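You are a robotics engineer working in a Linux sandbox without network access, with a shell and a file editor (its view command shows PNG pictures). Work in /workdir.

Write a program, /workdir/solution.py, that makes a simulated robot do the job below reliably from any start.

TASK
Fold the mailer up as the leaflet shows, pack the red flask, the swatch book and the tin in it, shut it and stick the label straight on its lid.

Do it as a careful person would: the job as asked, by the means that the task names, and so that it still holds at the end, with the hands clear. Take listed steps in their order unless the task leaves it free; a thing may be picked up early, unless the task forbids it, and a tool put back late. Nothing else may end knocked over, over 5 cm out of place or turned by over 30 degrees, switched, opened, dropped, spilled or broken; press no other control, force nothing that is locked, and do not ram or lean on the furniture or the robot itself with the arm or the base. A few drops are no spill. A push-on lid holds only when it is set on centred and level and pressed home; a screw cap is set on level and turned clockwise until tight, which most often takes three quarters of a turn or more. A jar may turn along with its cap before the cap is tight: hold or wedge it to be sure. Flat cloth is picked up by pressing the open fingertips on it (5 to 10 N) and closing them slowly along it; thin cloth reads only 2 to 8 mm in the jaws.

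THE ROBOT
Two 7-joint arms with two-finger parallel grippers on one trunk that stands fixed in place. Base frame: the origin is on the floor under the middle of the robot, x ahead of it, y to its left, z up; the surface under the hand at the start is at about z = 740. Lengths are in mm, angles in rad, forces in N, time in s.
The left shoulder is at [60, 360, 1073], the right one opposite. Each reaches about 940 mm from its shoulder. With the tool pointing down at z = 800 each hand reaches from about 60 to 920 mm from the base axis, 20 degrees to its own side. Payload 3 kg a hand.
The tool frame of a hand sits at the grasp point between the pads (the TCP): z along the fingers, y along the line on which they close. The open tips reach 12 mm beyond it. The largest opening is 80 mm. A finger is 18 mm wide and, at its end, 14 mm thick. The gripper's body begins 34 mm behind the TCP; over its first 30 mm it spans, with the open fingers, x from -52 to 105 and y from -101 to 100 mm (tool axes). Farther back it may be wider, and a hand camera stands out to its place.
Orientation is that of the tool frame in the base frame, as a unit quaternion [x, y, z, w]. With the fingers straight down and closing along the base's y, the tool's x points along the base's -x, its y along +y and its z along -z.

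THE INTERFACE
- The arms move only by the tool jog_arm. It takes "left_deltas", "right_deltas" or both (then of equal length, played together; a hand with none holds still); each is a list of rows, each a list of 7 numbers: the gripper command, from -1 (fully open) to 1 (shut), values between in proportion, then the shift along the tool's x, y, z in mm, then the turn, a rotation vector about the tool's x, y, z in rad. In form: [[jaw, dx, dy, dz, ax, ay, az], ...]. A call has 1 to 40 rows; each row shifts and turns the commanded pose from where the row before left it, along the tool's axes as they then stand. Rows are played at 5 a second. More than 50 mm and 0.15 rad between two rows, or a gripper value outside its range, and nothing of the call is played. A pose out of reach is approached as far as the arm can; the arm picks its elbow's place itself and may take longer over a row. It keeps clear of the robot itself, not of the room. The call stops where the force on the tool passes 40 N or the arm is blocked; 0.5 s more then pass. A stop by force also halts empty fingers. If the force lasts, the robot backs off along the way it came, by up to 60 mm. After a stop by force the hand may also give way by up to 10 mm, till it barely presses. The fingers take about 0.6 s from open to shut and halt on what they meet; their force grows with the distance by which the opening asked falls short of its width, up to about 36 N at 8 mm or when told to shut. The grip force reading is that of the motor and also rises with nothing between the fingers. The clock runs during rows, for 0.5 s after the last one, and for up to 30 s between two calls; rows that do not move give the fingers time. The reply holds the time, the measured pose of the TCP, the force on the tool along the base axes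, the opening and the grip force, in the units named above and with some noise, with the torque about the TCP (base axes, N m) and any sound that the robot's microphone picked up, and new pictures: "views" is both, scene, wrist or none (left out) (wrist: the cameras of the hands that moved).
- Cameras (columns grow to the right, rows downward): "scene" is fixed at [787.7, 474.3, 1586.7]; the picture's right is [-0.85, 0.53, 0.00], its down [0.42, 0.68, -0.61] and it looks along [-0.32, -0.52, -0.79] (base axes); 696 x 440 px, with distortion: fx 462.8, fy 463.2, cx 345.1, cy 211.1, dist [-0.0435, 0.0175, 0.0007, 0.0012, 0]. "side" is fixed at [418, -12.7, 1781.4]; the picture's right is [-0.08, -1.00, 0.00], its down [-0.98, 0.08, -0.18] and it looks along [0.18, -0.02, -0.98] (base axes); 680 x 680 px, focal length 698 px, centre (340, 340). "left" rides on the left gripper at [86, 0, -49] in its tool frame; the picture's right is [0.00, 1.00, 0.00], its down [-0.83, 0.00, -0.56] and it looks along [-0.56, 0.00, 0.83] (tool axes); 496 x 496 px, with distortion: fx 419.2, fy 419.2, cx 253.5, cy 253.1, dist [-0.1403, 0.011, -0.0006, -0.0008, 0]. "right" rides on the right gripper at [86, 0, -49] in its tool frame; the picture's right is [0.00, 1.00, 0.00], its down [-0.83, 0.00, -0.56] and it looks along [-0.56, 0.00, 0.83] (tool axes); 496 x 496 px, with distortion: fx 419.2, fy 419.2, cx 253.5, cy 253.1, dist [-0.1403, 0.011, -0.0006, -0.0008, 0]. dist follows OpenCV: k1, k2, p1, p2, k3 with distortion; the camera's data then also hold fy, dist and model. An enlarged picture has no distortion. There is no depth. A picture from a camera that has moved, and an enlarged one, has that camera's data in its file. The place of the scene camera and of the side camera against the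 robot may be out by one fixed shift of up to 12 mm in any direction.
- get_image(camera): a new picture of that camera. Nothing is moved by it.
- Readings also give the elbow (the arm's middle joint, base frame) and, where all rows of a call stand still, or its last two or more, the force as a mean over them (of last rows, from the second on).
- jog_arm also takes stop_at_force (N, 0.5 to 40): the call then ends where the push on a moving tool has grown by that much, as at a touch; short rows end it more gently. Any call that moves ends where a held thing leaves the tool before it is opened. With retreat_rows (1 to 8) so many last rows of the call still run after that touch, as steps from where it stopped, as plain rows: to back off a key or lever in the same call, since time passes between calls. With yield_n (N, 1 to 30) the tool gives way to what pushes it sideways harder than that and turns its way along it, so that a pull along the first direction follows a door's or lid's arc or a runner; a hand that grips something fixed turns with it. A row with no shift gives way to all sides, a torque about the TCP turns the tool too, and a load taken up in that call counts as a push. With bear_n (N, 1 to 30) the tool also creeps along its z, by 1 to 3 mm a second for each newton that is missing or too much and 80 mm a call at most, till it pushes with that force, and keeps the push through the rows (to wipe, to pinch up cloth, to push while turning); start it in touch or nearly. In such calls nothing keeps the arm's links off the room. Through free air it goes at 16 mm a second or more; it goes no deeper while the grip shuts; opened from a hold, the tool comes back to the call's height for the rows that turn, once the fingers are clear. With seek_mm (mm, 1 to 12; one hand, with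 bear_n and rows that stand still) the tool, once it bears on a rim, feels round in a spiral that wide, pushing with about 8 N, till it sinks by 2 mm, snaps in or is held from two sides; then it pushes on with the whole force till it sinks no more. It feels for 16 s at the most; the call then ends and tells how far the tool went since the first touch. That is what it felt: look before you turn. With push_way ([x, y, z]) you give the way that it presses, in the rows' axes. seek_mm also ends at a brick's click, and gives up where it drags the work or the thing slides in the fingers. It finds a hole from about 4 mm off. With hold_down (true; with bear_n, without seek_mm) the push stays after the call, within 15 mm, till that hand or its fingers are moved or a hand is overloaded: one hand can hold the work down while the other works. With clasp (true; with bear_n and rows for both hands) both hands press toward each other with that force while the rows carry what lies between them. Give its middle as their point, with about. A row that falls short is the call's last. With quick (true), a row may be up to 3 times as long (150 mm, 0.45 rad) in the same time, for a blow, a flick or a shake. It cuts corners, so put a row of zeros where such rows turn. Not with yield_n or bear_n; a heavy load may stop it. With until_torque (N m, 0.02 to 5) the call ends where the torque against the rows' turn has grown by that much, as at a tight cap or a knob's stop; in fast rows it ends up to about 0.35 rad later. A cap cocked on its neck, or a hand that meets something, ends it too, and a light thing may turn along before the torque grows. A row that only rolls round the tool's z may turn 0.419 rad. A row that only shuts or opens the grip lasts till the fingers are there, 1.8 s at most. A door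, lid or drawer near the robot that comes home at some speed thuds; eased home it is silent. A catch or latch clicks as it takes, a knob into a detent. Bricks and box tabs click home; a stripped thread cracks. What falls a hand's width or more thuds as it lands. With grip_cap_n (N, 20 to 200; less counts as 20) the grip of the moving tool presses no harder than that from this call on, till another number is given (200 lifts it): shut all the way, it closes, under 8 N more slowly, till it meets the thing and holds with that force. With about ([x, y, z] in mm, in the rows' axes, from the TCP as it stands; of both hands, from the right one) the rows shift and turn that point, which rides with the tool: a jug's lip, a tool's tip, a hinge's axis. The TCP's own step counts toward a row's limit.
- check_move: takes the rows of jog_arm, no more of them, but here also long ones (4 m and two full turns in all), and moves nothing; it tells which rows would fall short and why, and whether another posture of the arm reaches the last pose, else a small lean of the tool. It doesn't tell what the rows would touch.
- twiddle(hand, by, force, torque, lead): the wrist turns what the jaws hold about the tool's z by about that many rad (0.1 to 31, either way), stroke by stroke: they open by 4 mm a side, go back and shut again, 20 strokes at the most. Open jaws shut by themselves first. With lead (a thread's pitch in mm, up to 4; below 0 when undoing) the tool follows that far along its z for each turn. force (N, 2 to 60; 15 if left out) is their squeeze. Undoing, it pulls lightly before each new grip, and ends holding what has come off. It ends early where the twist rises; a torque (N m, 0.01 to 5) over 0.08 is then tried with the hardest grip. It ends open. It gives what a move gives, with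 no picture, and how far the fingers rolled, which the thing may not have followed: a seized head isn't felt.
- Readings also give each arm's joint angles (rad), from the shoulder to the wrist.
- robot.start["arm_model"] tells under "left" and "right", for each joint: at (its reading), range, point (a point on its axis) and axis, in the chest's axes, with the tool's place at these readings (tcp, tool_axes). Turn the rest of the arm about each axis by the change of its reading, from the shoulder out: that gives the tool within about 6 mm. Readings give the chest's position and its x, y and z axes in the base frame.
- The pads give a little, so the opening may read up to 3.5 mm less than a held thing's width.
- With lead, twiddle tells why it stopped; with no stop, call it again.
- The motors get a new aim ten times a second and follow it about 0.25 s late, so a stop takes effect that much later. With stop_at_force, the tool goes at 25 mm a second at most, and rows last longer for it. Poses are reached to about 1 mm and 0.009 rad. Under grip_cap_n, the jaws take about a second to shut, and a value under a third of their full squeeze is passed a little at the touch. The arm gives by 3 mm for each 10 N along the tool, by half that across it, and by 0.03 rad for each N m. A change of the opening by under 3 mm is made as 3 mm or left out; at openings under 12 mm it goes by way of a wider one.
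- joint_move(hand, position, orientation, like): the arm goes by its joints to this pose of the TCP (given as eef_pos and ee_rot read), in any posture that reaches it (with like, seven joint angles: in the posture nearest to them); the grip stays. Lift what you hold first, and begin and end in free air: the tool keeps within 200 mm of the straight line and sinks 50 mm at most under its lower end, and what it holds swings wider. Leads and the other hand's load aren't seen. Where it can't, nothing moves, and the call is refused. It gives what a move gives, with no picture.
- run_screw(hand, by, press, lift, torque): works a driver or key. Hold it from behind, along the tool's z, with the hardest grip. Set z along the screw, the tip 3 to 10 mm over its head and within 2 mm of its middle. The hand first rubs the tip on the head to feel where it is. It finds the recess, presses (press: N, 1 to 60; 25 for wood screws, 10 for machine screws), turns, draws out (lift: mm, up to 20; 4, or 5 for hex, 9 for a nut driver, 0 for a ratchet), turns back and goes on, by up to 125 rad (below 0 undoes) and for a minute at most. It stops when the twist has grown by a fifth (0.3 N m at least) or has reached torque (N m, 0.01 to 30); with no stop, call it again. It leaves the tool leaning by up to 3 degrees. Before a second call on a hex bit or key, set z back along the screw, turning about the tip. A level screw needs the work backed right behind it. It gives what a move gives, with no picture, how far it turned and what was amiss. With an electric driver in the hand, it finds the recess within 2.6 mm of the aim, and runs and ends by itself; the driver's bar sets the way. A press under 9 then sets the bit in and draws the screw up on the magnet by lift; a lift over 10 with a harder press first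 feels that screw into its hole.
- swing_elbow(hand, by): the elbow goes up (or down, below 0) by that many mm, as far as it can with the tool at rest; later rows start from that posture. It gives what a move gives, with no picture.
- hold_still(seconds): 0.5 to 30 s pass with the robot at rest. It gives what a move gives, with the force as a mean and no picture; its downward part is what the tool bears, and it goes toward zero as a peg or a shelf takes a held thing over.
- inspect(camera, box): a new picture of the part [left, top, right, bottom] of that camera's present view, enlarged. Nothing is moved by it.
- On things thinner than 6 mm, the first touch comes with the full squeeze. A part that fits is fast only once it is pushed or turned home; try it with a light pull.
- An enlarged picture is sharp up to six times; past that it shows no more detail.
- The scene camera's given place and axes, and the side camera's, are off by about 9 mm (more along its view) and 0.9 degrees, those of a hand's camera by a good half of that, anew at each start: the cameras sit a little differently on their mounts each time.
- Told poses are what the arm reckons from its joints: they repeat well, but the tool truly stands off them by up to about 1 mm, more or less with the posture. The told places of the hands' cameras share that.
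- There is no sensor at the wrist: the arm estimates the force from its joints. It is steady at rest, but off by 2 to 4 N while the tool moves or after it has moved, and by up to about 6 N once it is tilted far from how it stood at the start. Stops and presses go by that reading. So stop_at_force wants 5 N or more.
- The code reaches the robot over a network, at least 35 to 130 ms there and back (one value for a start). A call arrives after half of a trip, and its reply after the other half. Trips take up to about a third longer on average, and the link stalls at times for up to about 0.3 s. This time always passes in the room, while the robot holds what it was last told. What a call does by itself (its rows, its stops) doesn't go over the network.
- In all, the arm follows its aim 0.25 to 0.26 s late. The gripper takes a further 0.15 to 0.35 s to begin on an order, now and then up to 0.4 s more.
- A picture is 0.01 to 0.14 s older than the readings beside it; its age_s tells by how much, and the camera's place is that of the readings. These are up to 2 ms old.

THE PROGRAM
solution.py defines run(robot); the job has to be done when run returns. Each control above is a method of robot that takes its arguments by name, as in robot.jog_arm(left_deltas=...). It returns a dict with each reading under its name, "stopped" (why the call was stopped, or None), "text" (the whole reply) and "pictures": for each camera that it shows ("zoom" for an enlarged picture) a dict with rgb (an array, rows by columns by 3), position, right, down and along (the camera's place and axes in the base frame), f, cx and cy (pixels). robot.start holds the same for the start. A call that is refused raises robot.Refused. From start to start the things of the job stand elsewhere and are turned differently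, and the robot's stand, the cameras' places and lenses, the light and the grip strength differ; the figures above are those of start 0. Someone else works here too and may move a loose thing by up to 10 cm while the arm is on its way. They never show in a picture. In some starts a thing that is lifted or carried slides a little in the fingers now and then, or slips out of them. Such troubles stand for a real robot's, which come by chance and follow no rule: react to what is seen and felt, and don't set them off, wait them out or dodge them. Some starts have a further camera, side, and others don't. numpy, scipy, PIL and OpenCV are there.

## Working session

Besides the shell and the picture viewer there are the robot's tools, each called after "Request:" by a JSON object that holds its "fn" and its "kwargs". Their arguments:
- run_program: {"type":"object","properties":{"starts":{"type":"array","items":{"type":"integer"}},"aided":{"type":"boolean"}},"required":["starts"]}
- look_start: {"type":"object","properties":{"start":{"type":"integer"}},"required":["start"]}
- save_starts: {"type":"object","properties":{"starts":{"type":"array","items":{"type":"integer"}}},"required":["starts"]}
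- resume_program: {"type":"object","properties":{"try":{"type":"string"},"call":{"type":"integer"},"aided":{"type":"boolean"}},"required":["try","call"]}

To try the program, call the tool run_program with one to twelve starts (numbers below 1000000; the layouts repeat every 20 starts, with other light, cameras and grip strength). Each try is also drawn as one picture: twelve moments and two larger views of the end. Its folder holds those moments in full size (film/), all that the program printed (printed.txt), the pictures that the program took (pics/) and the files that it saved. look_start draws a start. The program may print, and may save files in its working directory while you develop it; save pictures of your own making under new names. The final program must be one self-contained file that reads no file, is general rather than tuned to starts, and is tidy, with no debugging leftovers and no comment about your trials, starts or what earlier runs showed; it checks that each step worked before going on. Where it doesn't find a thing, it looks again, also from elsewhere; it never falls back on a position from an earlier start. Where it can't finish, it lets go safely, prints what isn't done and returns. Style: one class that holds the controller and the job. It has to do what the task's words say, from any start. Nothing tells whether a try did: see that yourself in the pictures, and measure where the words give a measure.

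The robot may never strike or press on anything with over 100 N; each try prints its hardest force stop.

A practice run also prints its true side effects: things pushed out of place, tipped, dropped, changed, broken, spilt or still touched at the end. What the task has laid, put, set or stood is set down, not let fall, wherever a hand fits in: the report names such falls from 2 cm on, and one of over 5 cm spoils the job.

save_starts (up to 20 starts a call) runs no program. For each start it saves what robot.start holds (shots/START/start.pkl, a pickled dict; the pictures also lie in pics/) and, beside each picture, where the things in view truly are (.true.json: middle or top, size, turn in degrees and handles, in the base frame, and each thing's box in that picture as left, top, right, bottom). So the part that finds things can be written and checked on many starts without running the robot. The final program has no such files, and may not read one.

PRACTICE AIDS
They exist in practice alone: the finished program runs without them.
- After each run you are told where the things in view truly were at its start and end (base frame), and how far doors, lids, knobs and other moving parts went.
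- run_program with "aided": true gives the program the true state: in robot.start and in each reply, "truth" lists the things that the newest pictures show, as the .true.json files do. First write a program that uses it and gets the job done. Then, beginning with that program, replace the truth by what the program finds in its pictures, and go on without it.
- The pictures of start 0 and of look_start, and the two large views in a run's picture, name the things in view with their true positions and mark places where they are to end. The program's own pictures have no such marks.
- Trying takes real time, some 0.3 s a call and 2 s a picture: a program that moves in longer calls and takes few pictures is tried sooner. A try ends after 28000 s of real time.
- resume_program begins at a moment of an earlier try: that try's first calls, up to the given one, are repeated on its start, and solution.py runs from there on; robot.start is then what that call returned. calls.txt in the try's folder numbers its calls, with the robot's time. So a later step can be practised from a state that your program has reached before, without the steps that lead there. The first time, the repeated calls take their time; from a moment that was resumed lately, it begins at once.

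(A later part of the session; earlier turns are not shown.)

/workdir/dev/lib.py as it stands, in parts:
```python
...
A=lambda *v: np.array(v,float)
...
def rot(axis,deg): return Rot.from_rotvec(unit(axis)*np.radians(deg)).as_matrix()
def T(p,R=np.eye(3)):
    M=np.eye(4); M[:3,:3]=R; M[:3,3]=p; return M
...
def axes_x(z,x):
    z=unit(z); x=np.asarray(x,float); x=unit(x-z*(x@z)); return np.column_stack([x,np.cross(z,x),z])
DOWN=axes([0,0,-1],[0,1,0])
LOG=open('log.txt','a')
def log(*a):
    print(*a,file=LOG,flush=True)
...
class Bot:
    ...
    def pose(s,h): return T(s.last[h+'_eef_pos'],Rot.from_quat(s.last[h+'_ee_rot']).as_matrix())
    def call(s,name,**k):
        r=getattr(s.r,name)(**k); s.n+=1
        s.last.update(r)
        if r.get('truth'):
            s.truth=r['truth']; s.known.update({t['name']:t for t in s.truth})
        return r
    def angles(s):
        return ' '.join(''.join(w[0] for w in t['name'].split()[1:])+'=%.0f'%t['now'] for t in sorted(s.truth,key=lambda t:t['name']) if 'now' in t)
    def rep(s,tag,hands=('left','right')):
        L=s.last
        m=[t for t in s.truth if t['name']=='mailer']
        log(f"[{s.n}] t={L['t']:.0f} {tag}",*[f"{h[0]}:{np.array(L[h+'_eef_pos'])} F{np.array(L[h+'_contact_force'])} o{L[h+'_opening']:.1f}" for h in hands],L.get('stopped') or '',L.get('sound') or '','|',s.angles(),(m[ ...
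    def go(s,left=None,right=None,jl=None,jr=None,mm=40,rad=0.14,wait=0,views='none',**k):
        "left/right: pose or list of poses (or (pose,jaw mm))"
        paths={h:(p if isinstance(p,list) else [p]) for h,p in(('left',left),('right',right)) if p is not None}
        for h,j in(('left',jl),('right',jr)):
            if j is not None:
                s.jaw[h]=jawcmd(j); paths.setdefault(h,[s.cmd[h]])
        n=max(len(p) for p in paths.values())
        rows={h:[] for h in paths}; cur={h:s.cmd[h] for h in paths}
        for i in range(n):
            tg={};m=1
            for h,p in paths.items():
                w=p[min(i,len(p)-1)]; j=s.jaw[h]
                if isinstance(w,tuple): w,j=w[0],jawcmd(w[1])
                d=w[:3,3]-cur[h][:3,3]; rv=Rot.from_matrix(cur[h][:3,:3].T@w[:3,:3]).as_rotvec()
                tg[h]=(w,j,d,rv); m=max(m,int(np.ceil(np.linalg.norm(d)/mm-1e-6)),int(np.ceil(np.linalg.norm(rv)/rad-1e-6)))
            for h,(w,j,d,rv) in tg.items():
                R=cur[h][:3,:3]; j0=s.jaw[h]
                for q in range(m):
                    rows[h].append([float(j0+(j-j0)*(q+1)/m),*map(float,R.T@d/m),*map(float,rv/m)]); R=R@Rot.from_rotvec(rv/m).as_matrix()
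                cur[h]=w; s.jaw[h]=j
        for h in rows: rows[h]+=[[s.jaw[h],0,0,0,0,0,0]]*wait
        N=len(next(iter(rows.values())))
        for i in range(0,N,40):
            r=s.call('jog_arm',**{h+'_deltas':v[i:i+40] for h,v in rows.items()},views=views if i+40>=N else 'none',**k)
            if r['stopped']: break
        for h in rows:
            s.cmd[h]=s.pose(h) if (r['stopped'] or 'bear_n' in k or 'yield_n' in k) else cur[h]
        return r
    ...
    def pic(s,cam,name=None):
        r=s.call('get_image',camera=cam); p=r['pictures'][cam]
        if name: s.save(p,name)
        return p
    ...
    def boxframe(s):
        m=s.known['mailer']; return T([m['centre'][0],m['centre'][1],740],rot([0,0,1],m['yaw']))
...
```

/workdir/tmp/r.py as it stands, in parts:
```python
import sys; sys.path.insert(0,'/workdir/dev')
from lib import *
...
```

```bash
cd /workdir; dev/L | sed -E 's/ [a-z]+=-?0\b//g'
```

```text
/workdir/runs/005_start5
[2] t=4 above l:[511.6 137.7 760.7] F[0.7 0.5 1.1] o0.0 r:[511.6 -64.  761.8] F[-0.6  0.9 -0.1] o0.0   | ([343.0, -25.0, 742.0], -86.0, 0)
[3] t=6 table l:[511.6 137.4 752.4] F[1.5 1.7 2. ] o0.0 stopped in row 6 (left hand): the force on the tool changed by as much as was asked; the commanded pose now lies on the row's line, as far along as the tool got  | ([343.0, -25.0, 742.0], -86.0, 0)
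[4] t=8 hold l:[511.5 137.4 752.5] F[1.5 1.7 1.8] o0.0 r:[511.1 -63.1 755.1] F[-1.7 -1.6  9.7] o0.0   | ([343.0, -25.0, 742.0], -86.0, 0)
1.2, 8.0]
right_still pressing with: 10
right_torque: [-0.28, 0.52, -0.04]
right_opening: 0.0
right_finger_force: 31.6
right_joint angles: [0.283, 0.599, 0.255, 2.197, -0.389, 0.386, -0.782]
right_elbow: [288.9, -272.1, 1289.2]
right joints allow a turn about the tool's z of: [3.665, -3.316]
chest position: [-0.2, -0.1, 1072.8]
chest axes: [[1.0, 0.0, 0.0002], [0.0, 1.0, 0.0], [-0.0002, 0.0, 1.0]]
[5] t=10 lvl l:[512.4 136.8 752.4] F[1.  0.4 0.5] o0.0   | ([343.0, -25.0, 742.0], -86.0, 0)
[6] t=11 x-145 l:[512.5 132.1 752.7] F[0.3 0.7 1.9] o0.0   | ([343.0, -25.0, 742.0], -86.0, 0)
[7] t=12 x-143 l:[513.1 130.  752.7] F[2.3 1.1 0.6] o0.0   | ([343.0, -25.0, 742.0], -86.0, 0)
[8] t=13 x-142 l:[513.2 129.1 752.9] F[ 2.3  0.5 -1. ] o0.0   | ([343.0, -25.0, 742.0], -86.0, 0)
[9] t=14 x-141 l:[512.7 128.7 753. ] F[ 2.8  3.1 -0.4] o0.0   | ([343.0, -25.0, 742.0], -86.0, 0)
[10] t=16 x-140 l:[513.  128.4 753. ] F[0.5 5.3 0. ] o0.0   | ([343.0, -25.0, 742.0], -86.0, 0)
[11] t=17 a5 l:[512.9 128.5 755.9] F[0.3 2.2 0.5] o0.0   | llw=4 ([343.0, -25.0, 742.0], -86.0, 0)
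[12] t=18 a10 l:[513.1 127.7 760.2] F[0.2 5.7 0.3] o0.0   | llw=9 ([343.0, -25.0, 742.0], -86.0, 0)
[13] t=19 a20 l:[513.  126.3 766.6] F[1.  5.  0.8] o0.0   | llw=17 ([343.0, -26.0, 742.0], -86.0, 0)
[14] t=21 a30 l:[513.4 123.3 774.2] F[ 0.3  4.4 -0.4] o0.0   | llw=28 ([343.0, -25.0, 742.0], -86.0, 0)
[15] t=22 a45 l:[514.2 115.8 784.7] F[1.4 4.5 2.4] o0.0   | llw=43 ([343.0, -26.0, 742.0], -86.0, 0)
[17] t=23 off l:[511.7 146.9 783.8] F[2.  0.3 0.4] o0.0   | llw=18 ([343.0, -25.0, 742.0], -86.0, 0)
[18] t=27 3s l:[511.7 146.8 783.8] F[2.  0.5 0.4] o0.0   | llw=18 ([343.0, -25.0, 742.0], -86.0, 0)
[20] t=29 push-110 l:[514.3 113.9 768.4] F[-0.1  0.7  2.2] o0.0 stopped in row 5 (right hand): the force on the tool passed its limit at 40 N (the readings are from after the stop); the commanded pose is now the measured one  | llw=16 ([341.0, -37.0, 741.0], -88.0, 0)
[21] t=31 off l:[512.4 148.  767.7] F[ 1.6 -0.4  0.5] o0.0   | llw=16 ([341.0, -37.0, 742.0], -88.0, 0)
[23] t=34 push-96 l:[516.3  86.1 767. ] F[1.3 3.  2.2] o0.0   | llw=15 ([338.0, -43.0, 742.0], -90.0, 0)
[24] t=36 off l:[511.7 147.9 767.2] F[ 0.  -1.1  1.6] o0.0   | llw=15 ([338.0, -42.0, 742.0], -90.0, 0)
[26] t=39 push-85 l:[517.9  78.9 766.3] F[ 1.  14.8 -0.7] o0.0   | llw=14 ([339.0, -44.0, 742.0], -90.0, 0)
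[27] t=41 off l:[511.9 148.5 767.5] F[0.2 1.1 0. ] o0.0   | llw=14 ([339.0, -44.0, 742.0], -90.0, 0)
[29] t=44 push-75 l:[519.1  74.  766. ] F[-0.9 25.1  1.3] o0.0   | llw=13 ([340.0, -47.0, 742.0], -91.0, 0)
[30] t=46 off l:[512.  148.6 767.4] F[-0.4  0.  -1.4] o0.0   | llw=14 ([340.0, -47.0, 742.0], -91.0, 0)
[32] t=50 push-65 l:[521.   68.3 765.8] F[ 0.  35.5  3. ] o0.0   | llw=13 ([343.0, -54.0, 742.0], -92.0, 0)
[33] t=52 off l:[511.8 148.5 767.3] F[ 0.1 -0.2  1.7] o0.0   | llw=14 ([342.0, -53.0, 742.0], -91.0, 0)
[34] t=63 10s l:[511.8 148.5 767.3] F[ 0.1 -0.1  1.7] o0.0   | llw=14 ([342.0, -53.0, 742.0], -91.0, 0)
```

```bash
cd /workdir; cat > solution.py <<'E'
import sys; sys.path.insert(0,'/workdir/dev')
from lib import *
S=lambda a:np.sin(np.radians(a)); C=lambda a:np.cos(np.radians(a))
def run(robot):
    b=Bot(robot); F=b.boxframe(); W=lambda *p:(F@A(*p,1))[:3]
    Rb=F[:3,:3]
    RL=Rb@axes_x([0,0,-1],[0,-1,0]); RR=Rb@axes_x([0,0,-1],[1,0,0])
    b.go(right=T(W(70,165,60),RR),left=T(W(-150,180,60),RL),jl=0,jr=0)
    b.go(right=T(W(70,165,17),RR),left=T(W(-150,180,20),RL))
    b.go(right=b.cmd['right'],wait=8,bear_n=12,hold_down=True); b.rep('hold')
    z=12.6
    def P(a,r,x0=82,y=180): return T(W(-x0-14-r*C(a),y,z+r*S(a)),RL)
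    b.go(left=[P(0,52),P(0,44)]+[P(a,44) for a in range(5,71,5)],wait=2); b.rep('70',['left'])
    b.go(left=T(W(-160,180,z+40),RL)); b.rep('off',['left'])
    b.go(left=T(W(-160,180,z+25),RL))
    b.go(left=[P(a,44) @T([0,0,8]) for a in range(40,91,10)],wait=2); b.rep('90',['left'])
    for a1 in (90,105,120,135,150):
        b.go(left=[P(a,34) for a in range(90,a1+1,5)],wait=2); b.rep(f'{a1}',['left'])
        b.go(left=[P(a,34) for a in range(a1,89,-15)]+[T(W(-135,180,z+34),RL)],wait=2); b.rep('off',['left'])
    b.call('hold_still',seconds=10); b.rep('10s',['left'])
    b.go(left=T(W(-135,180,100),RL),right=T(W(70,165,100),RR))
    F=b.boxframe()
    b.go(right=[T(W(60,0,100),RR),T(W(60,0,17),RR)],left=[T(W(-240,0,100),RL),T(W(-240,0,20),RL)])
    b.go(right=b.cmd['right'],wait=8,bear_n=12,hold_down=True); b.rep('hold')
    for r in (122,116,115,114,113):
        b.go(left=P(0,r,93,0),wait=2); b.rep(f'r{r}',['left'])
    for a1 in (6,20,40,60,80,90):
        b.go(left=[P(a,112,93,0) for a in np.arange(a0 if a1>6 else 0,a1+1,2)],wait=2); a0=a1; b.rep(f'{a1}',['left'])
    b.go(left=T(W(-240,0,125),RL)); b.rep('off',['left'])
    b.pic('scene','s2')
E
```

```text
(no output)
```

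Request:
{"fn": "run_program", "kwargs": {"starts": [5], "aided": true}}

```text
start 5: the program ran to its end; ended at 77 s after 34 calls; force stops 1, the hardest at 40 N; side effects: proof box is still touched; picture: runs/006_start5/film.png
truly, at the start (base frame, mm): mailer middle [343.0, -25.0, 742.0], turned -86.0 degrees; red flask middle [476.0, 262.0, 749.0], turned -54.0 degrees; mailer inside top [347.0, -25.0, 743.0], turned -86.0 degrees; swatch book middle [535.0, 368.0, 748.0], turned 62.0 degrees; tin middle [277.0, 300.0, 749.0], turned -40.0 degrees; label middle [510.0, -332.0, 815.0], turned -77.0 degrees; mailer leaflet middle [756.0, -2.0, 873.0], turned -96.0 degrees; mailer tuck flap middle [587.0, -7.0, 741.0], turned to -0.0 degrees (shut 90.0, open 0.0); mailer right lid wing middle [517.0, -115.0, 742.0], turned to 0.0 degrees (shut 90.0, open 0.0); label feeder middle [554.0, -321.0, 777.0], turned -77.0 degrees; mailer lid middle [509.0, -13.0, 742.0], turned to 0.0 degrees (shut 90.0, open 0.0); mailer right back ear middle [433.0, -133.0, 742.0], turned to -0.0 degrees (shut 90.0, open 0.0); mailer back wall middle [427.0, -19.0, 742.0], turned to -0.1 degrees (shut 90.0, open 0.0); mailer left lid wing middle [503.0, 89.0, 742.0], turned to 0.0 degrees (shut 90.0, open 0.0); long divider middle [560.0, 700.0, 768.0], turned -90.0 degrees; long divider middle [530.0, 700.0, 768.0], turned -90.0 degrees
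truly, at the end (base frame, mm): mailer middle [344.0, -24.0, 741.0], turned -86.0 degrees; red flask middle [476.0, 262.0, 749.0], turned -54.0 degrees; mailer inside top [348.0, -24.0, 743.0], turned -86.0 degrees; swatch book middle [535.0, 368.0, 748.0], turned 62.0 degrees; tin middle [277.0, 300.0, 749.0], turned -40.0 degrees; label middle [510.0, -332.0, 815.0], turned -77.0 degrees; mailer right outer wall middle [352.0, -145.0, 742.0], turned to 0.4 degrees (shut 90.0, open 0.0); mailer right wall top middle [354.0, -176.0, 742.0], turned to -0.0 degrees (shut 90.0, open 0.0); mailer right front ear middle [269.0, -144.0, 742.0], turned to 0.3 degrees (shut 90.0, open 0.0); mailer right back ear middle [434.0, -133.0, 742.0], turned to 0.5 degrees (shut 90.0, open 0.0); mailer front wall middle [261.0, -29.0, 742.0], turned to 0.1 degrees (shut 90.0, open 0.0); mailer back wall middle [428.0, -19.0, 741.0], turned to 0.0 degrees (shut 90.0, open 0.0); mailer right inner wall middle [356.0, -206.0, 742.0], turned to -0.0 degrees (shut 90.0, open 0.0); mailer left inner wall middle [333.0, 158.0, 742.0], turned to 0.4 degrees (shut 90.0, open 0.0); mailer left wall top middle [335.0, 128.0, 742.0], turned to 0.2 degrees (shut 90.0, open 0.0); mailer left outer wall middle [337.0, 97.0, 742.0], turned to 0.2 degrees (shut 90.0, open 0.0)
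truly, parts that move: mailer tuck flap turns from 90 (shut) to 0 (open) degrees: -0 at the start, -0 to 0.4 on the way, 0.3 at the end; mailer right lid wing turns from 90 (shut) to 0 (open) degrees: 0 at the start, 0 to 0.5 on the way, 0.5 at the end; mailer lid turns from 90 (shut) to 0 (open) degrees: 0 at the start, 0 to 0.1 on the way, 0 at the end; mailer right back ear turns from 90 (shut) to 0 (open) degrees: -0 at the start, -0 to 0.5 on the way, 0.5 at the end; mailer back wall turns from 90 (shut) to 0 (open) degrees: -0.1 at the start, -0.1 to -0 on the way, 0 at the end; mailer left lid wing turns from 90 (shut) to 0 (open) degrees: 0 at the start, 0 to 131 on the way, 72.4 at the end; mailer left back ear turns from 90 (shut) to 0 (open) degrees: -0 at the start, -0 to 0.2 on the way, 0.2 at the end; mailer right outer wall turns from 90 (shut) to 0 (open) degrees: 0 at the start, 0 to 0.4 on the way, 0.4 at the end
```

```bash
cd /workdir; dev/L | sed -E 's/ [a-z]+=-?0\b//g'
```

```text
/workdir/runs/006_start5
[3] t=6 hold l:[511.5 137.3 760.5] F[0.1 1.  1.1] o0.0 r:[512.5 -82.7 755.1] F[-3.1 -1.8 10.8] o0.0   | ([343.0, -25.0, 742.0], -86.0, 0)
[4] t=11 70 l:[514.7  99.4 796. ] F[-0.9  3.2  4.1] o0.0   | llw=69 ([343.0, -24.0, 742.0], -86.0, 0)
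[5] t=12 off l:[510.7 147.4 793.2] F[-0.7  0.3  1. ] o0.0   | llw=33 ([343.0, -24.0, 742.0], -86.0, 0)
[7] t=15 90 l:[515.5  83.8 789. ] F[-0.4  0.4  0.9] o0.0   | llw=89 ([344.0, -25.0, 742.0], -86.0, 0)
[8] t=16 90 l:[515.3  83.3 787.5] F[-0.8  3.5  3.1] o0.0   | llw=90 ([344.0, -25.0, 742.0], -86.0, 0)
[9] t=17 off l:[512.8 122.5 786.9] F[-0.2  0.3  0. ] o0.0   | llw=47 ([344.0, -25.0, 742.0], -86.0, 0)
[10] t=19 105 l:[515.9  74.9 785.7] F[ 0.   2.1 -0.5] o0.0   | llw=102 ([345.0, -25.0, 742.0], -86.0, 0)
[11] t=21 off l:[512.3 122.1 787.2] F[ 0.1 -0.8  0.3] o0.0   | llw=53 ([344.0, -25.0, 742.0], -86.0, 0)
[12] t=23 120 l:[516.9  67.5 783.4] F[0.3 7.2 3.2] o0.0   | llw=117 ([345.0, -25.0, 742.0], -86.0, 0)
[13] t=25 off l:[512.8 122.5 786.7] F[-0.2  0.4  1.4] o0.0   | llw=61 ([345.0, -25.0, 742.0], -86.0, 0)
[14] t=28 135 l:[518.6  63.6 780.6] F[-4.  13.5  9.1] o0.0   | llw=124 ([346.0, -24.0, 742.0], -87.0, 0)
[15] t=30 off l:[512.4 122.1 787.3] F[1.8 0.9 0.7] o0.0   | llw=67 ([345.0, -24.0, 742.0], -86.0, 0)
[16] t=34 150 l:[520.2  60.6 776.3] F[-3.1 20.5 14.8] o0.0   | llw=131 ([347.0, -25.0, 742.0], -87.0, 0)
[17] t=36 off l:[512.8 121.5 787.5] F[ 0.5 -1.3  1.8] o0.0   | llw=72 ([345.0, -24.0, 742.0], -87.0, 0)
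[18] t=46 10s l:[512.8 121.4 787.4] F[ 0.4 -1.2  1.6] o0.0   | llw=72 ([345.0, -24.0, 742.0], -87.0, 0)
[21] t=53 hold l:[330.1 215.5 763.8] F[ 1.9 -0.3 -0.8] o0.0 r:[346.7 -84.9 755. ] F[-3.  -1.3 11.9] o0.0   | ([344.0, -24.0, 741.0], -87.0, 0)
[22] t=54 r122 l:[332.  205.  752.7] F[ 1.1  0.4 -0.1] o0.0   | ([344.0, -24.0, 741.0], -87.0, 0)
[23] t=55 r116 l:[332.2 198.6 753. ] F[0.1 0.9 0.7] o0.0   | ([344.0, -24.0, 741.0], -87.0, 0)
[24] t=56 r115 l:[332.4 197.6 752.9] F[0.2 1.4 0.3] o0.0   | ([344.0, -24.0, 741.0], -87.0, 0)
[25] t=58 r114 l:[332.5 196.9 753. ] F[-0.6  2.  -1.1] o0.0   | ([344.0, -24.0, 741.0], -87.0, 0)
[26] t=59 r113 l:[332.5 196.8 753. ] F[-0.7  3.8 -0.8] o0.0   | ([344.0, -24.0, 741.0], -87.0, 0)
[27] t=61 6 l:[332.7 195.8 764.4] F[-1.4  5.1 -0.4] o0.0   | liw=2 low=3 lwt=3 ([344.0, -24.0, 741.0], -87.0, 0)
[28] t=63 20 l:[333.1 188.8 791.4] F[-1.3  3.   0.7] o0.0   | liw=8 low=11 lwt=9 ([344.0, -24.0, 741.0], -87.0, 0)
[29] t=66 40 l:[334.4 168.8 824.9] F[ 1.1 -0.7 -0.4] o0.0   | ([344.0, -24.0, 741.0], -86.0, 0)
[30] t=70 60 l:[335.7 139.  849.7] F[ 0.7 -1.1 -0.8] o0.0   | ([344.0, -24.0, 741.0], -86.0, 0)
[31] t=73 80 l:[337.2 102.4 863.7] F[-0.3  0.7  0.4] o0.0   | ([344.0, -24.0, 741.0], -86.0, 0)
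[32] t=75 90 l:[337.7  83.2 865. ] F[ 1.1 -0.3  0.7] o0.0   | ([344.0, -24.0, 741.0], -86.0, 0)
[33] t=76 off l:[330.7 215.3 865.9] F[ 1.6 -2.5 -0.5] o0.0   | ([344.0, -24.0, 741.0], -86.0, 0)
```

```bash
cd /workdir; python3 - <<'E'
s=open('dev/lib.py').read()
s=s.replace("        s.last.update(r)\n","        s.last.update(r)\n        if r.get('stopped'): log(f'  !! call {s.n}',r['stopped'][:90]); s.last['stopped']=None\n")
s=s.replace("if 'now' in t)","if 'now' in t and abs(t['now'])>=1)")
s=s.replace("DOWN=axes","S=lambda a:np.sin(np.radians(a)); C=lambda a:np.cos(np.radians(a))\nDOWN=axes")
open('dev/lib.py','w').write(s)
E
cat > solution.py <<'E'
import sys; sys.path.insert(0,'/workdir/dev')
from lib import *
def run(robot):
    b=Bot(robot); F=b.boxframe(); W=lambda *p:(F@A(*p,1))[:3]
    Rb=F[:3,:3]
    RL=Rb@axes_x([0,0,-1],[-1,0,0]); RR=Rb@axes_x([0,0,-1],[0,1,0])
    b.go(right=[T(W(150,50,200),Rb@axes_x([0,0,-1],[1,0,0])),T(W(85,52,60),RR)],left=T(W(-75,-135,60),RL),jl=0,jr=0)
    b.go(right=T(W(85,52,19),RR),left=T(W(-75,-135,19),RL),mm=20)
    b.go(right=b.cmd['right'],wait=8,bear_n=12,hold_down=True); b.rep('hold')
    z=12.6
    def P(a,r): return T(W(-75,-56.5-14-r*C(a),z+r*S(a)),RL)
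    b.go(left=[P(0,60),P(0,53)]+[P(a,53) for a in range(5,81,5)],wait=2); b.rep('80',['left'])
    b.go(left=[P(a,53) @T([0,0,12]) for a in range(80,91,10)],wait=2); b.rep('90',['left'])
    def cyc(a1,dw=0):
        b.go(left=[P(a,41) for a in range(90,a1+1,5)],wait=2); b.rep(f'{a1}',['left'])
        if dw: b.call('hold_still',seconds=dw); b.rep('dwell',['left'])
        b.go(left=[P(a,41) for a in range(a1,89,-15)]+[T(W(-75,-125,z+41),RL)],wait=2); b.rep('off',['left'])
    cyc(100);cyc(100);cyc(100);cyc(100,15);cyc(115);cyc(125);cyc(135);cyc(150)
    b.pic('scene','s2')
E
```

```text
(no output)
```

Request:
{"fn": "run_program", "kwargs": {"starts": [5], "aided": true}}

```text
start 5: the program ran to its end; ended at 66 s after 23 calls; force stops 0; side effects: proof box is still touched; proof box back is still touched; proof box right back ear is still touched; proof box right side is still touched; picture: runs/007_start5/film.png
truly, at the start (base frame, mm): mailer middle [343.0, -25.0, 742.0], turned -86.0 degrees; red flask middle [476.0, 262.0, 749.0], turned -54.0 degrees; mailer inside top [347.0, -25.0, 743.0], turned -86.0 degrees; swatch book middle [535.0, 368.0, 748.0], turned 62.0 degrees; tin middle [277.0, 300.0, 749.0], turned -40.0 degrees; label middle [510.0, -332.0, 815.0], turned -77.0 degrees; mailer leaflet middle [756.0, -2.0, 873.0], turned -96.0 degrees; mailer tuck flap middle [587.0, -7.0, 741.0], turned to -0.0 degrees (shut 90.0, open 0.0); mailer right lid wing middle [517.0, -115.0, 742.0], turned to 0.0 degrees (shut 90.0, open 0.0); label feeder middle [554.0, -321.0, 777.0], turned -77.0 degrees; mailer lid middle [509.0, -13.0, 742.0], turned to 0.0 degrees (shut 90.0, open 0.0); mailer right back ear middle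 [433.0, -133.0, 742.0], turned to -0.0 degrees (shut 90.0, open 0.0); mailer back wall middle [427.0, -19.0, 742.0], turned to -0.1 degrees (shut 90.0, open 0.0); mailer left lid wing middle [503.0, 89.0, 742.0], turned to 0.0 degrees (shut 90.0, open 0.0); long divider middle [560.0, 700.0, 768.0], turned -90.0 degrees; long divider middle [530.0, 700.0, 768.0], turned -90.0 degrees
truly, at the end (base frame, mm): mailer middle [344.0, -24.0, 742.0], turned -87.0 degrees; red flask middle [476.0, 262.0, 749.0], turned -54.0 degrees; mailer inside top [348.0, -23.0, 743.0], turned -87.0 degrees; swatch book middle [535.0, 368.0, 748.0], turned 62.0 degrees; tin middle [277.0, 300.0, 749.0], turned -40.0 degrees; label middle [510.0, -332.0, 815.0], turned -77.0 degrees; mailer right back ear middle [433.0, -133.0, 742.0], turned to 0.1 degrees (shut 90.0, open 0.0); mailer right outer wall middle [351.0, -144.0, 742.0], turned to 0.0 degrees (shut 90.0, open 0.0); mailer left front ear middle [255.0, 86.0, 742.0], turned to -0.0 degrees (shut 90.0, open 0.0); mailer right wall top middle [353.0, -175.0, 742.0], turned to -0.0 degrees (shut 90.0, open 0.0); mailer back wall middle [428.0, -19.0, 741.0], turned to 0.0 degrees (shut 90.0, open 0.0); mailer front wall middle [261.0, -28.0, 742.0], turned to 0.7 degrees (shut 90.0, open 0.0); mailer right inner wall middle [355.0, -205.0, 742.0], turned to -0.0 degrees (shut 90.0, open 0.0); mailer right lid wing middle [518.0, -116.0, 742.0], turned to 1.0 degrees (shut 90.0, open 0.0); mailer right front ear middle [268.0, -143.0, 742.0], turned to -0.0 degrees (shut 90.0, open 0.0); mailer lid middle [511.0, -14.0, 742.0], turned to -0.0 degrees (shut 90.0, open 0.0)
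truly, parts that move: mailer tuck flap turns from 90 (shut) to 0 (open) degrees: -0 at the start, -0 to -0 on the way, -0 at the end; mailer right lid wing turns from 90 (shut) to 0 (open) degrees: 0 at the start, 0 to 1.1 on the way, 1 at the end; mailer lid turns from 90 (shut) to 0 (open) degrees: 0 at the start, 0 to 0 on the way, -0 at the end; mailer right back ear turns from 90 (shut) to 0 (open) degrees: -0 at the start, -0 to 0.2 on the way, 0.1 at the end; mailer back wall turns from 90 (shut) to 0 (open) degrees: -0.1 at the start, -0.1 to 0 on the way, 0 at the end; mailer left lid wing turns from 90 (shut) to 0 (open) degrees: 0 at the start, 0 to 0 on the way, 0 at the end; mailer right outer wall turns from 90 (shut) to 0 (open) degrees: 0 at the start, 0 to 0.1 on the way, 0 at the end; mailer left front ear turns from 90 (shut) to 0 (open) degrees: -0 at the start, -0 to -0 on the way, -0 at the end
```

```bash
cd /workdir; dev/L
```

```text
/workdir/runs/007_start5
[3] t=10 hold l:[203.3  40.7 759.3] F[ 0.6 -0.6  0.4] o0.0 r:[ 401.4 -106.3  755.2] F[-1.2 -2.1 13.8] o0.0   |  ([343.0, -25.0, 742.0], -86.0, 0)
[4] t=14 80 l:[257.9  44.5 804.8] F[ 0.4 -0.9 -0.3] o0.0   | rlw=1 ([344.0, -24.0, 742.0], -87.0, 0)
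[5] t=16 90 l:[267.2  44.9 793.8] F[0.1 0.6 1.7] o0.0   | rlw=1 ([344.0, -24.0, 742.0], -87.0, 0)
[6] t=17 100 l:[274.3  45.5 793.2] F[-0.1 -0.6  0. ] o0.0   | rlw=1 ([344.0, -24.0, 742.0], -87.0, 0)
[7] t=19 off l:[213.1  40.9 794. ] F[ 1.3  0.8 -1.1] o0.0   | rlw=1 ([344.0, -24.0, 742.0], -87.0, 0)
[8] t=21 100 l:[274.4  45.4 793.1] F[ 0.3 -1.1  1.1] o0.0   | rlw=1 ([344.0, -24.0, 742.0], -87.0, 0)
[9] t=22 off l:[213.2  41.2 793.5] F[ 1.  -1.3  1.3] o0.0   | rlw=1 ([344.0, -24.0, 742.0], -87.0, 0)
[10] t=24 100 l:[274.2  44.8 793.2] F[ 0.9 -0.3  1.1] o0.0   | rlw=1 ([344.0, -24.0, 742.0], -87.0, 0)
[11] t=26 off l:[212.9  41.3 793.3] F[-0.2  0.7  1.6] o0.0   | rlw=1 ([344.0, -24.0, 742.0], -87.0, 0)
[12] t=28 100 l:[274.5  45.4 793. ] F[ 1.1  1.  -1.4] o0.0   | rlw=1 ([344.0, -24.0, 742.0], -87.0, 0)
[13] t=43 dwell l:[274.4  45.3 793. ] F[ 1.   1.  -1.6] o0.0   | rlw=1 ([344.0, -24.0, 742.0], -87.0, 0)
[14] t=45 off l:[213.5  41.5 793.4] F[0.2 1.3 1.8] o0.0   | rlw=1 ([344.0, -24.0, 742.0], -87.0, 0)
[15] t=47 115 l:[284.9  46.  789.2] F[ 0.4  0.6 -0.3] o0.0   | rlw=1 ([344.0, -24.0, 742.0], -87.0, 0)
[16] t=49 off l:[213.6  41.2 793.5] F[2.  0.3 1.1] o0.0   | rlw=1 ([344.0, -24.0, 742.0], -87.0, 0)
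[17] t=52 125 l:[290.8  46.5 785.3] F[1.2 1.  0. ] o0.0   | rlw=1 ([344.0, -24.0, 742.0], -87.0, 0)
[18] t=54 off l:[213.5  41.5 792.8] F[1.1 0.1 0.2] o0.0   | rlw=1 ([344.0, -24.0, 742.0], -87.0, 0)
[19] t=57 135 l:[296.8  46.5 780.6] F[-0.7  0.   1.8] o0.0   | rlw=1 ([344.0, -24.0, 742.0], -87.0, 0)
[20] t=59 off l:[213.5  41.  792.4] F[-0.6  0.5  0.4] o0.0   | rlw=1 ([344.0, -24.0, 742.0], -87.0, 0)
[21] t=63 150 l:[303.2  47.3 772. ] F[-0.2  0.6  2.3] o0.0   | rlw=1 ([344.0, -24.0, 742.0], -87.0, 0)
[22] t=66 off l:[213.8  41.  792.4] F[-0.4  1.8  0.9] o0.0   | rlw=1 ([344.0, -24.0, 742.0], -87.0, 0)
```

```bash
cd /workdir; cat > solution.py <<'E'
import sys; sys.path.insert(0,'/workdir/dev')
from lib import *
def run(robot):
    b=Bot(robot); F=b.boxframe(); W=lambda *p:(F@A(*p,1))[:3]
    Rb=F[:3,:3]
    RL=Rb@axes_x([0,0,-1],[-1,0,0]); RR=Rb@axes_x([0,0,-1],[0,1,0])
    b.go(right=[T(W(150,50,200),Rb@axes_x([0,0,-1],[1,0,0])),T(W(0,56,60),RR)],left=T(W(-30,-135,60),RL),jl=0,jr=80)
    b.go(right=T(W(0,56,19),RR),left=T(W(-30,-135,19),RL),mm=20)
    b.go(right=b.cmd['right'],wait=8,bear_n=12,hold_down=True); b.rep('hold')
    z=12.6
    def P(a,r,x=-30): return T(W(x,-56.5-14-r*C(a),z+r*S(a)),RL)
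    b.go(left=[P(0,60),P(0,53)]+[P(a,53-a/30) for a in range(5,61,5)],wait=2); b.rep('60',['left'])
    b.go(left=T(W(-30,-135,60),RL)); b.rep('off',['left'])
    b.go(right=T(W(0,56,40),RR)); b.go(right=[T(W(85,52,40),RR),T(W(85,52,19),RR)],jr=0,mm=20)
    b.go(right=b.cmd['right'],wait=8,bear_n=12,hold_down=True); b.rep('hold')
    F=b.boxframe(); x=-75
    b.go(left=[P(15,62,x),P(20,53,x)]+[P(a,53,x) @T([0,0,(a-20)/6]) for a in range(25,91,5)],wait=2); b.rep('90',['left'])
    def cyc(a1,dw=0):
        b.go(left=[P(a,41,x) for a in range(90,a1+1,5)],wait=2); b.rep(f'{a1}',['left'])
        if dw: b.call('hold_still',seconds=dw); b.rep('dwell',['left'])
        b.go(left=[P(a,41,x) for a in range(a1,89,-15)]+[T(W(x,-125,z+41),RL)],wait=2); b.rep('off',['left'])
    cyc(100);cyc(100);cyc(100);cyc(100,15);cyc(115);cyc(125);cyc(135);cyc(150)
    b.pic('scene','s2')
E
```

```text
(no output)
```

Request:
{"fn": "run_program", "kwargs": {"starts": [5], "aided": true}}

```text
start 5: the program ran to its end; ended at 64 s after 27 calls; force stops 7, the hardest at 49 N; side effects: proof box is still touched; picture: runs/008_start5/film.png
truly, at the start (base frame, mm): mailer middle [343.0, -25.0, 742.0], turned -86.0 degrees; red flask middle [476.0, 262.0, 749.0], turned -54.0 degrees; mailer inside top [347.0, -25.0, 743.0], turned -86.0 degrees; swatch book middle [535.0, 368.0, 748.0], turned 62.0 degrees; tin middle [277.0, 300.0, 749.0], turned -40.0 degrees; label middle [510.0, -332.0, 815.0], turned -77.0 degrees; mailer leaflet middle [756.0, -2.0, 873.0], turned -96.0 degrees; mailer tuck flap middle [587.0, -7.0, 741.0], turned to -0.0 degrees (shut 90.0, open 0.0); mailer right lid wing middle [517.0, -115.0, 742.0], turned to 0.0 degrees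 (shut 90.0, open 0.0); label feeder middle [554.0, -321.0, 777.0], turned -77.0 degrees; mailer lid middle [509.0, -13.0, 742.0], turned to 0.0 degrees (shut 90.0, open 0.0); mailer right back ear middle [433.0, -133.0, 742.0], turned to -0.0 degrees (shut 90.0, open 0.0); mailer back wall middle [427.0, -19.0, 742.0], turned to -0.1 degrees (shut 90.0, open 0.0); mailer left lid wing middle [503.0, 89.0, 742.0], turned to 0.0 degrees (shut 90.0, open 0.0); long divider middle [560.0, 700.0, 768.0], turned -90.0 degrees; long divider middle [530.0, 700.0, 768.0], turned -90.0 degrees
truly, at the end (base frame, mm): mailer middle [347.0, -23.0, 742.0], turned -85.0 degrees; red flask middle [476.0, 262.0, 749.0], turned -54.0 degrees; mailer inside top [351.0, -23.0, 743.0], turned -85.0 degrees; swatch book middle [535.0, 368.0, 748.0], turned 62.0 degrees; tin middle [277.0, 300.0, 749.0], turned -40.0 degrees; label middle [510.0, -332.0, 815.0], turned -77.0 degrees; mailer right back ear middle [440.0, -130.0, 742.0], turned to 0.1 degrees (shut 90.0, open 0.0); mailer right outer wall middle [358.0, -144.0, 742.0], turned to 0.1 degrees (shut 90.0, open 0.0); mailer left front ear middle [255.0, 83.0, 742.0], turned to -0.0 degrees (shut 90.0, open 0.0); mailer right wall top middle [361.0, -175.0, 742.0], turned to -0.0 degrees (shut 90.0, open 0.0); mailer back wall middle [431.0, -16.0, 742.0], turned to 0.0 degrees (shut 90.0, open 0.0); mailer front wall middle [264.0, -31.0, 742.0], turned to 0.9 degrees (shut 90.0, open 0.0); mailer right inner wall middle [363.0, -205.0, 742.0], turned to -0.0 degrees (shut 90.0, open 0.0); mailer right lid wing middle [523.0, -110.0, 742.0], turned to 0.0 degrees (shut 90.0, open 0.0); mailer right front ear middle [275.0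, -145.0, 742.0], turned to -0.0 degrees (shut 90.0, open 0.0); mailer left outer wall middle [336.0, 97.0, 742.0], turned to 0.1 degrees (shut 90.0, open 0.0)
truly, parts that move: mailer tuck flap turns from 90 (shut) to 0 (open) degrees: -0 at the start, -0 to -0 on the way, -0 at the end; mailer right lid wing turns from 90 (shut) to 0 (open) degrees: 0 at the start, 0 to 0 on the way, 0 at the end; mailer lid turns from 90 (shut) to 0 (open) degrees: 0 at the start, 0 to 0 on the way, 0 at the end; mailer right back ear turns from 90 (shut) to 0 (open) degrees: -0 at the start, -0 to 0.1 on the way, 0.1 at the end; mailer back wall turns from 90 (shut) to 0 (open) degrees: -0.1 at the start, -0.1 to 2.1 on the way, 0 at the end; mailer left lid wing turns from 90 (shut) to 0 (open) degrees: 0 at the start, 0 to 0 on the way, 0 at the end; mailer front wall turns from 90 (shut) to 0 (open) degrees: -0 at the start, -0 to 2.9 on the way, 0.9 at the end; mailer left front ear turns from 90 (shut) to 0 (open) degrees: -0 at the start, -0 to -0 on the way, -0 at the end
```

```bash
cd /workdir; dev/L
```

```text
/workdir/runs/008_start5
[3] t=10 hold l:[206.   -4.6 759.6] F[ 1.  -0.3  0.9] o0.0 r:[398.6 -20.7 755.1] F[-3.5 -1.  10.9] o79.6   |  ([343.0, -25.0, 742.0], -86.0, 0)
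[4] t=11 60 l:[217.9  -3.4 762.1] F[-1.1 -0.4  0. ] o0.0   | bw=2 fw=3 ([344.0, -25.0, 744.0], -86.0, 2)
[5] t=12 off l:[180.5  -6.2 766. ] F[0.7 0.8 0.1] o0.0   | fw=1 ([344.0, -25.0, 741.0], -86.0, 0)
[8] t=17 hold l:[180.   -6.5 765.8] F[ 0.1  0.  -0.3] o0.0 r:[ 400.4 -106.8  755.1] F[-2.4 -1.7 12.9] o0.0   | fw=1 ([344.0, -25.0, 742.0], -86.0, 0)
  !! call 9 stopped in row 3 (left hand): the force on the tool passed its limit at 49 N (the readings
[9] t=18 90 l:[180.   19.5 751. ] F[-1.8  0.4  1.1] o0.0   | fw=1 ([345.0, -24.0, 741.0], -86.0, 0)
  !! call 10 stopped in row 2 (left hand): the force on the tool passed its limit at 40 N (the readings
[10] t=19 100 l:[180.6  21.1 751.4] F[-3.8 -0.6  3. ] o0.0   | fw=1 ([345.0, -24.0, 742.0], -86.0, 0)
  !! call 11 stopped in row 2 (left hand): the force on the tool passed its limit at 40 N (the readings
[11] t=20 off l:[180.7  21.9 751.4] F[-2.9  0.1  1.4] o0.0   | fw=1 ([345.0, -24.0, 741.0], -86.0, 0)
  !! call 12 stopped in row 2 (left hand): the force on the tool passed its limit at 40 N (the readings
[12] t=21 100 l:[181.   22.2 751.9] F[-3.  -1.   2.8] o0.0   | fw=1 ([345.0, -24.0, 742.0], -86.0, 0)
  !! call 13 stopped in row 2 (left hand): the force on the tool passed its limit at 40 N (the readings
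[13] t=22 off l:[181.1  22.9 752.4] F[-3.1 -1.5  1.4] o0.0   | fw=1 ([345.0, -24.0, 742.0], -86.0, 0)
  !! call 14 stopped in row 2 (left hand): the force on the tool passed its limit at 40 N (the readings
[14] t=23 100 l:[181.2  23.2 752.7] F[-2.9 -0.3  1.4] o0.0   | fw=1 ([345.0, -24.0, 742.0], -86.0, 0)
  !! call 15 stopped in row 2 (left hand): the force on the tool passed its limit at 40 N (the readings
[15] t=24 off l:[181.3  23.4 752.8] F[-4.5 -1.4  0.8] o0.0   | fw=1 ([345.0, -24.0, 742.0], -86.0, 0)
[16] t=26 100 l:[276.8  45.1 793.4] F[0.6 0.9 2. ] o0.0   | fw=1 ([345.0, -24.0, 741.0], -86.0, 0)
[17] t=42 dwell l:[276.7  45.1 793.4] F[0.7 0.9 1.7] o0.0   |  ([345.0, -24.0, 741.0], -86.0, 0)
[18] t=43 off l:[215.6  41.6 793.1] F[-0.8  0.6  1.4] o0.0   |  ([345.0, -24.0, 742.0], -86.0, 0)
[19] t=46 115 l:[286.8  46.  789.5] F[-0.4  1.1  0.2] o0.0   |  ([346.0, -24.0, 742.0], -86.0, 0)
[20] t=48 off l:[215.8  41.2 793.2] F[1.9 2.3 2.4] o0.0   |  ([346.0, -24.0, 742.0], -85.0, 0)
[21] t=50 125 l:[293.6  46.2 786.1] F[ 1.2 -0.2  2. ] o0.0   |  ([346.0, -24.0, 742.0], -85.0, 0)
[22] t=52 off l:[215.8  41.8 793.4] F[-0.1  0.4  1.5] o0.0   |  ([346.0, -24.0, 742.0], -85.0, 0)
[23] t=56 135 l:[298.8  47.2 780.9] F[ 0.  -2.   2.2] o0.0   |  ([346.0, -23.0, 742.0], -85.0, 0)
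[24] t=58 off l:[215.8  41.4 792.8] F[-0.1  0.1  0.2] o0.0   |  ([346.0, -23.0, 742.0], -85.0, 0)
[25] t=62 150 l:[305.6  47.1 772.9] F[0.6 0.  1.1] o0.0   |  ([347.0, -23.0, 742.0], -85.0, 0)
[26] t=64 off l:[215.4  41.3 792.6] F[ 0.8  0.6 -1. ] o0.0   |  ([347.0, -23.0, 742.0], -85.0, 0)
```

```bash
cd /workdir; head -5 runs/008_start5/calls.txt; python3 - <<'E'
s=open('dev/lib.py').read()
s=s.replace("""            s.cmd[h]=s.pose(h) if (r['stopped'] or""","""            e=np.linalg.norm(s.pose(h)[:3,3]-cur[h][:3,3])
            if e>6 and not r['stopped'] and 'bear_n' not in k: log('  ?? off',h,round(e,1),[l for l in r['text'].split('\\n') if not l.startswith(('left_','right_','chest','t:'))])
            s.cmd[h]=s.pose(h) if (e>6 or r['stopped'] or""")
open('dev/lib.py','w').write(s)
s=open('solution.py').read()
s=s[:s.index("    b.go(left=T(W(-30,-135,60),RL)); b.rep('off'")]
open('solution.py','w').write(s)
E
```

```text
1 6.0 s jog_arm
2 7.2 s jog_arm
3 9.7 s jog_arm
4 11.3 s jog_arm
5 12.1 s jog_arm
```

Request:
{"fn": "run_program", "kwargs": {"starts": [5], "aided": true}}

```text
start 5: the program ran to its end; ended at 11 s after 4 calls; force stops 0; side effects: proof box is still touched; proof box front is still touched; picture: runs/009_start5/film.png
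truly, at the start (base frame, mm): mailer middle [343.0, -25.0, 742.0], turned -86.0 degrees; red flask middle [476.0, 262.0, 749.0], turned -54.0 degrees; mailer inside top [347.0, -25.0, 743.0], turned -86.0 degrees; swatch book middle [535.0, 368.0, 748.0], turned 62.0 degrees; tin middle [277.0, 300.0, 749.0], turned -40.0 degrees; label middle [510.0, -332.0, 815.0], turned -77.0 degrees; mailer leaflet middle [756.0, -2.0, 873.0], turned -96.0 degrees; mailer tuck flap middle [587.0, -7.0, 741.0], turned to -0.0 degrees (shut 90.0, open 0.0); mailer right lid wing middle [517.0, -115.0, 742.0], turned to 0.0 degrees (shut 90.0, open 0.0); label feeder middle [554.0, -321.0, 777.0], turned -77.0 degrees; mailer lid middle [509.0, -13.0, 742.0], turned to 0.0 degrees (shut 90.0, open 0.0); mailer right back ear middle [433.0, -133.0, 742.0], turned to -0.0 degrees (shut 90.0, open 0.0); mailer back wall middle [427.0, -19.0, 742.0], turned to -0.1 degrees (shut 90.0, open 0.0); mailer left lid wing middle [503.0, 89.0, 742.0], turned to 0.0 degrees (shut 90.0, open 0.0); long divider middle [560.0, 700.0, 768.0], turned -90.0 degrees; long divider middle [530.0, 700.0, 768.0], turned -90.0 degrees
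truly, at the end (base frame, mm): mailer middle [344.0, -25.0, 743.0], turned -86.0 degrees; red flask middle [476.0, 262.0, 749.0], turned -54.0 degrees; mailer inside top [348.0, -24.0, 745.0], turned -86.0 degrees; swatch book middle [535.0, 368.0, 748.0], turned 62.0 degrees; tin middle [277.0, 300.0, 749.0], turned -40.0 degrees; label middle [510.0, -332.0, 815.0], turned -77.0 degrees; mailer back wall middle [428.0, -18.0, 741.0], turned to 1.9 degrees (shut 90.0, open 0.0); mailer front wall middle [260.0, -31.0, 747.0], turned to 2.8 degrees (shut 90.0, open 0.0); mailer left front ear middle [253.0, 84.0, 747.0], turned to -0.0 degrees (shut 90.0, open 0.0); mailer lid middle [510.0, -13.0, 742.0], turned to -0.0 degrees (shut 90.0, open 0.0); mailer right back ear middle [434.0, -133.0, 741.0], turned to 0.0 degrees (shut 90.0, open 0.0); mailer left back ear middle [418.0, 96.0, 742.0], turned to 0.1 degrees (shut 90.0, open 0.0); mailer right outer wall middle [352.0, -145.0, 743.0], turned to 0.1 degrees (shut 90.0, open 0.0); mailer left outer wall middle [335.0, 96.0, 743.0], turned to 0.1 degrees (shut 90.0, open 0.0); mailer right front ear middle [270.0, -145.0, 747.0], turned to 0.0 degrees (shut 90.0, open 0.0); mailer right lid wing middle [518.0, -114.0, 742.0], turned to 0.0 degrees (shut 90.0, open 0.0)
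truly, parts that move: mailer tuck flap turns from 90 (shut) to 0 (open) degrees: -0 at the start, -0 to -0 on the way, -0 at the end; mailer right lid wing turns from 90 (shut) to 0 (open) degrees: 0 at the start, 0 to 0 on the way, 0 at the end; mailer lid turns from 90 (shut) to 0 (open) degrees: 0 at the start, 0 to 0 on the way, -0 at the end; mailer right back ear turns from 90 (shut) to 0 (open) degrees: -0 at the start, -0 to -0 on the way, 0 at the end; mailer back wall turns from 90 (shut) to 0 (open) degrees: -0.1 at the start, -0.1 to 1.9 on the way, 1.9 at the end; mailer left lid wing turns from 90 (shut) to 0 (open) degrees: 0 at the start, 0 to 0 on the way, 0 at the end; mailer front wall turns from 90 (shut) to 0 (open) degrees: -0 at the start, -0 to 2.8 on the way, 2.8 at the end; mailer left front ear turns from 90 (shut) to 0 (open) degrees: -0 at the start, -0 to -0 on the way, -0 at the end
```

```bash
cd /workdir; dev/L 900
```

```text
/workdir/runs/009_start5
[3] t=10 hold l:[205.9  -4.4 759.7] F[ 0.3 -1.   0.7] o0.0 r:[398.7 -20.8 755.2] F[-0.9  0.  10.3] o79.9   |  ([343.0, -25.0, 742.0], -86.0, 0)
  ?? off left 45.2 ['left hand out of reach, approached as far as the arm can: row 5 (row 5: the arm would meet the other arm; short by 5.0 mm and 0.0 rad)', "left joints allow a turn about the tool's z of: [0.0, -0.524]"]
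[4] t=11 60 l:[217.4  -3.1 761.1] F[-2.6 -1.1  1.5] o0.0   | bw=2 fw=3 ([344.0, -25.0, 743.0], -86.0, 2)
```

```bash
cd /workdir; cat > solution.py <<'E'
import sys; sys.path.insert(0,'/workdir/dev')
from lib import *
def run(robot):
    b=Bot(robot); F=b.boxframe(); W=lambda *p:(F@A(*p,1))[:3]
    Rb=F[:3,:3]
    RL=Rb@axes_x([0,0,-1],[-1,0,0]); RR=rot(Rb[:,1],10)@Rb@axes_x([0,0,-1],[1,0,0]); x=-75
    b.go(right=[T(W(150,50,200),RR),T(W(70,5,60),RR)],left=T(W(x,-135,60),RL),jl=0,jr=80)
    b.go(right=T(W(70,5,19),RR),left=T(W(x,-135,19),RL),mm=20)
    b.go(right=b.cmd['right'],wait=6,bear_n=22,hold_down=True); b.rep('hold')
    z=12.6
    def P(a,r): return T(W(x,-56.5-14-r*C(a),z+r*S(a)),RL)
    b.go(left=[P(0,60),P(0,53)]+[P(a,53-a/30) for a in range(5,56,5)],wait=2); b.rep('55',['left'])
    b.go(left=T(W(x,-135,60),RL)); b.rep('off',['left'])
    RR=Rb@axes_x([0,0,-1],[0,1,0])
    b.go(right=[T(W(70,5,40),b.cmd['right'][:3,:3]),T(W(85,52,60),RR),T(W(85,52,19),RR)],jr=0,mm=20)
    b.go(right=b.cmd['right'],wait=6,bear_n=20,hold_down=True); b.rep('hold')
    F=b.boxframe()
    b.go(left=[P(15,62),P(20,53)]+[P(a,53) @T([0,0,(a-20)/6]) for a in range(25,91,5)],wait=2); b.rep('90',['left'])
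    def cyc(a1,dw=0):
        b.go(left=[P(a,41) for a in range(90,a1+1,5)],wait=2); b.rep(f'{a1}',['left'])
        if dw: b.call('hold_still',seconds=dw); b.rep('dwell',['left'])
        b.go(left=[P(a,41) for a in range(a1,89,-15)]+[T(W(x,-125,z+41),RL)],wait=2); b.rep('off',['left'])
    cyc(100);cyc(100);cyc(100,15);cyc(115);cyc(125);cyc(135);cyc(150)
    b.pic('scene','s2')
E
```

```text
(no output)
```

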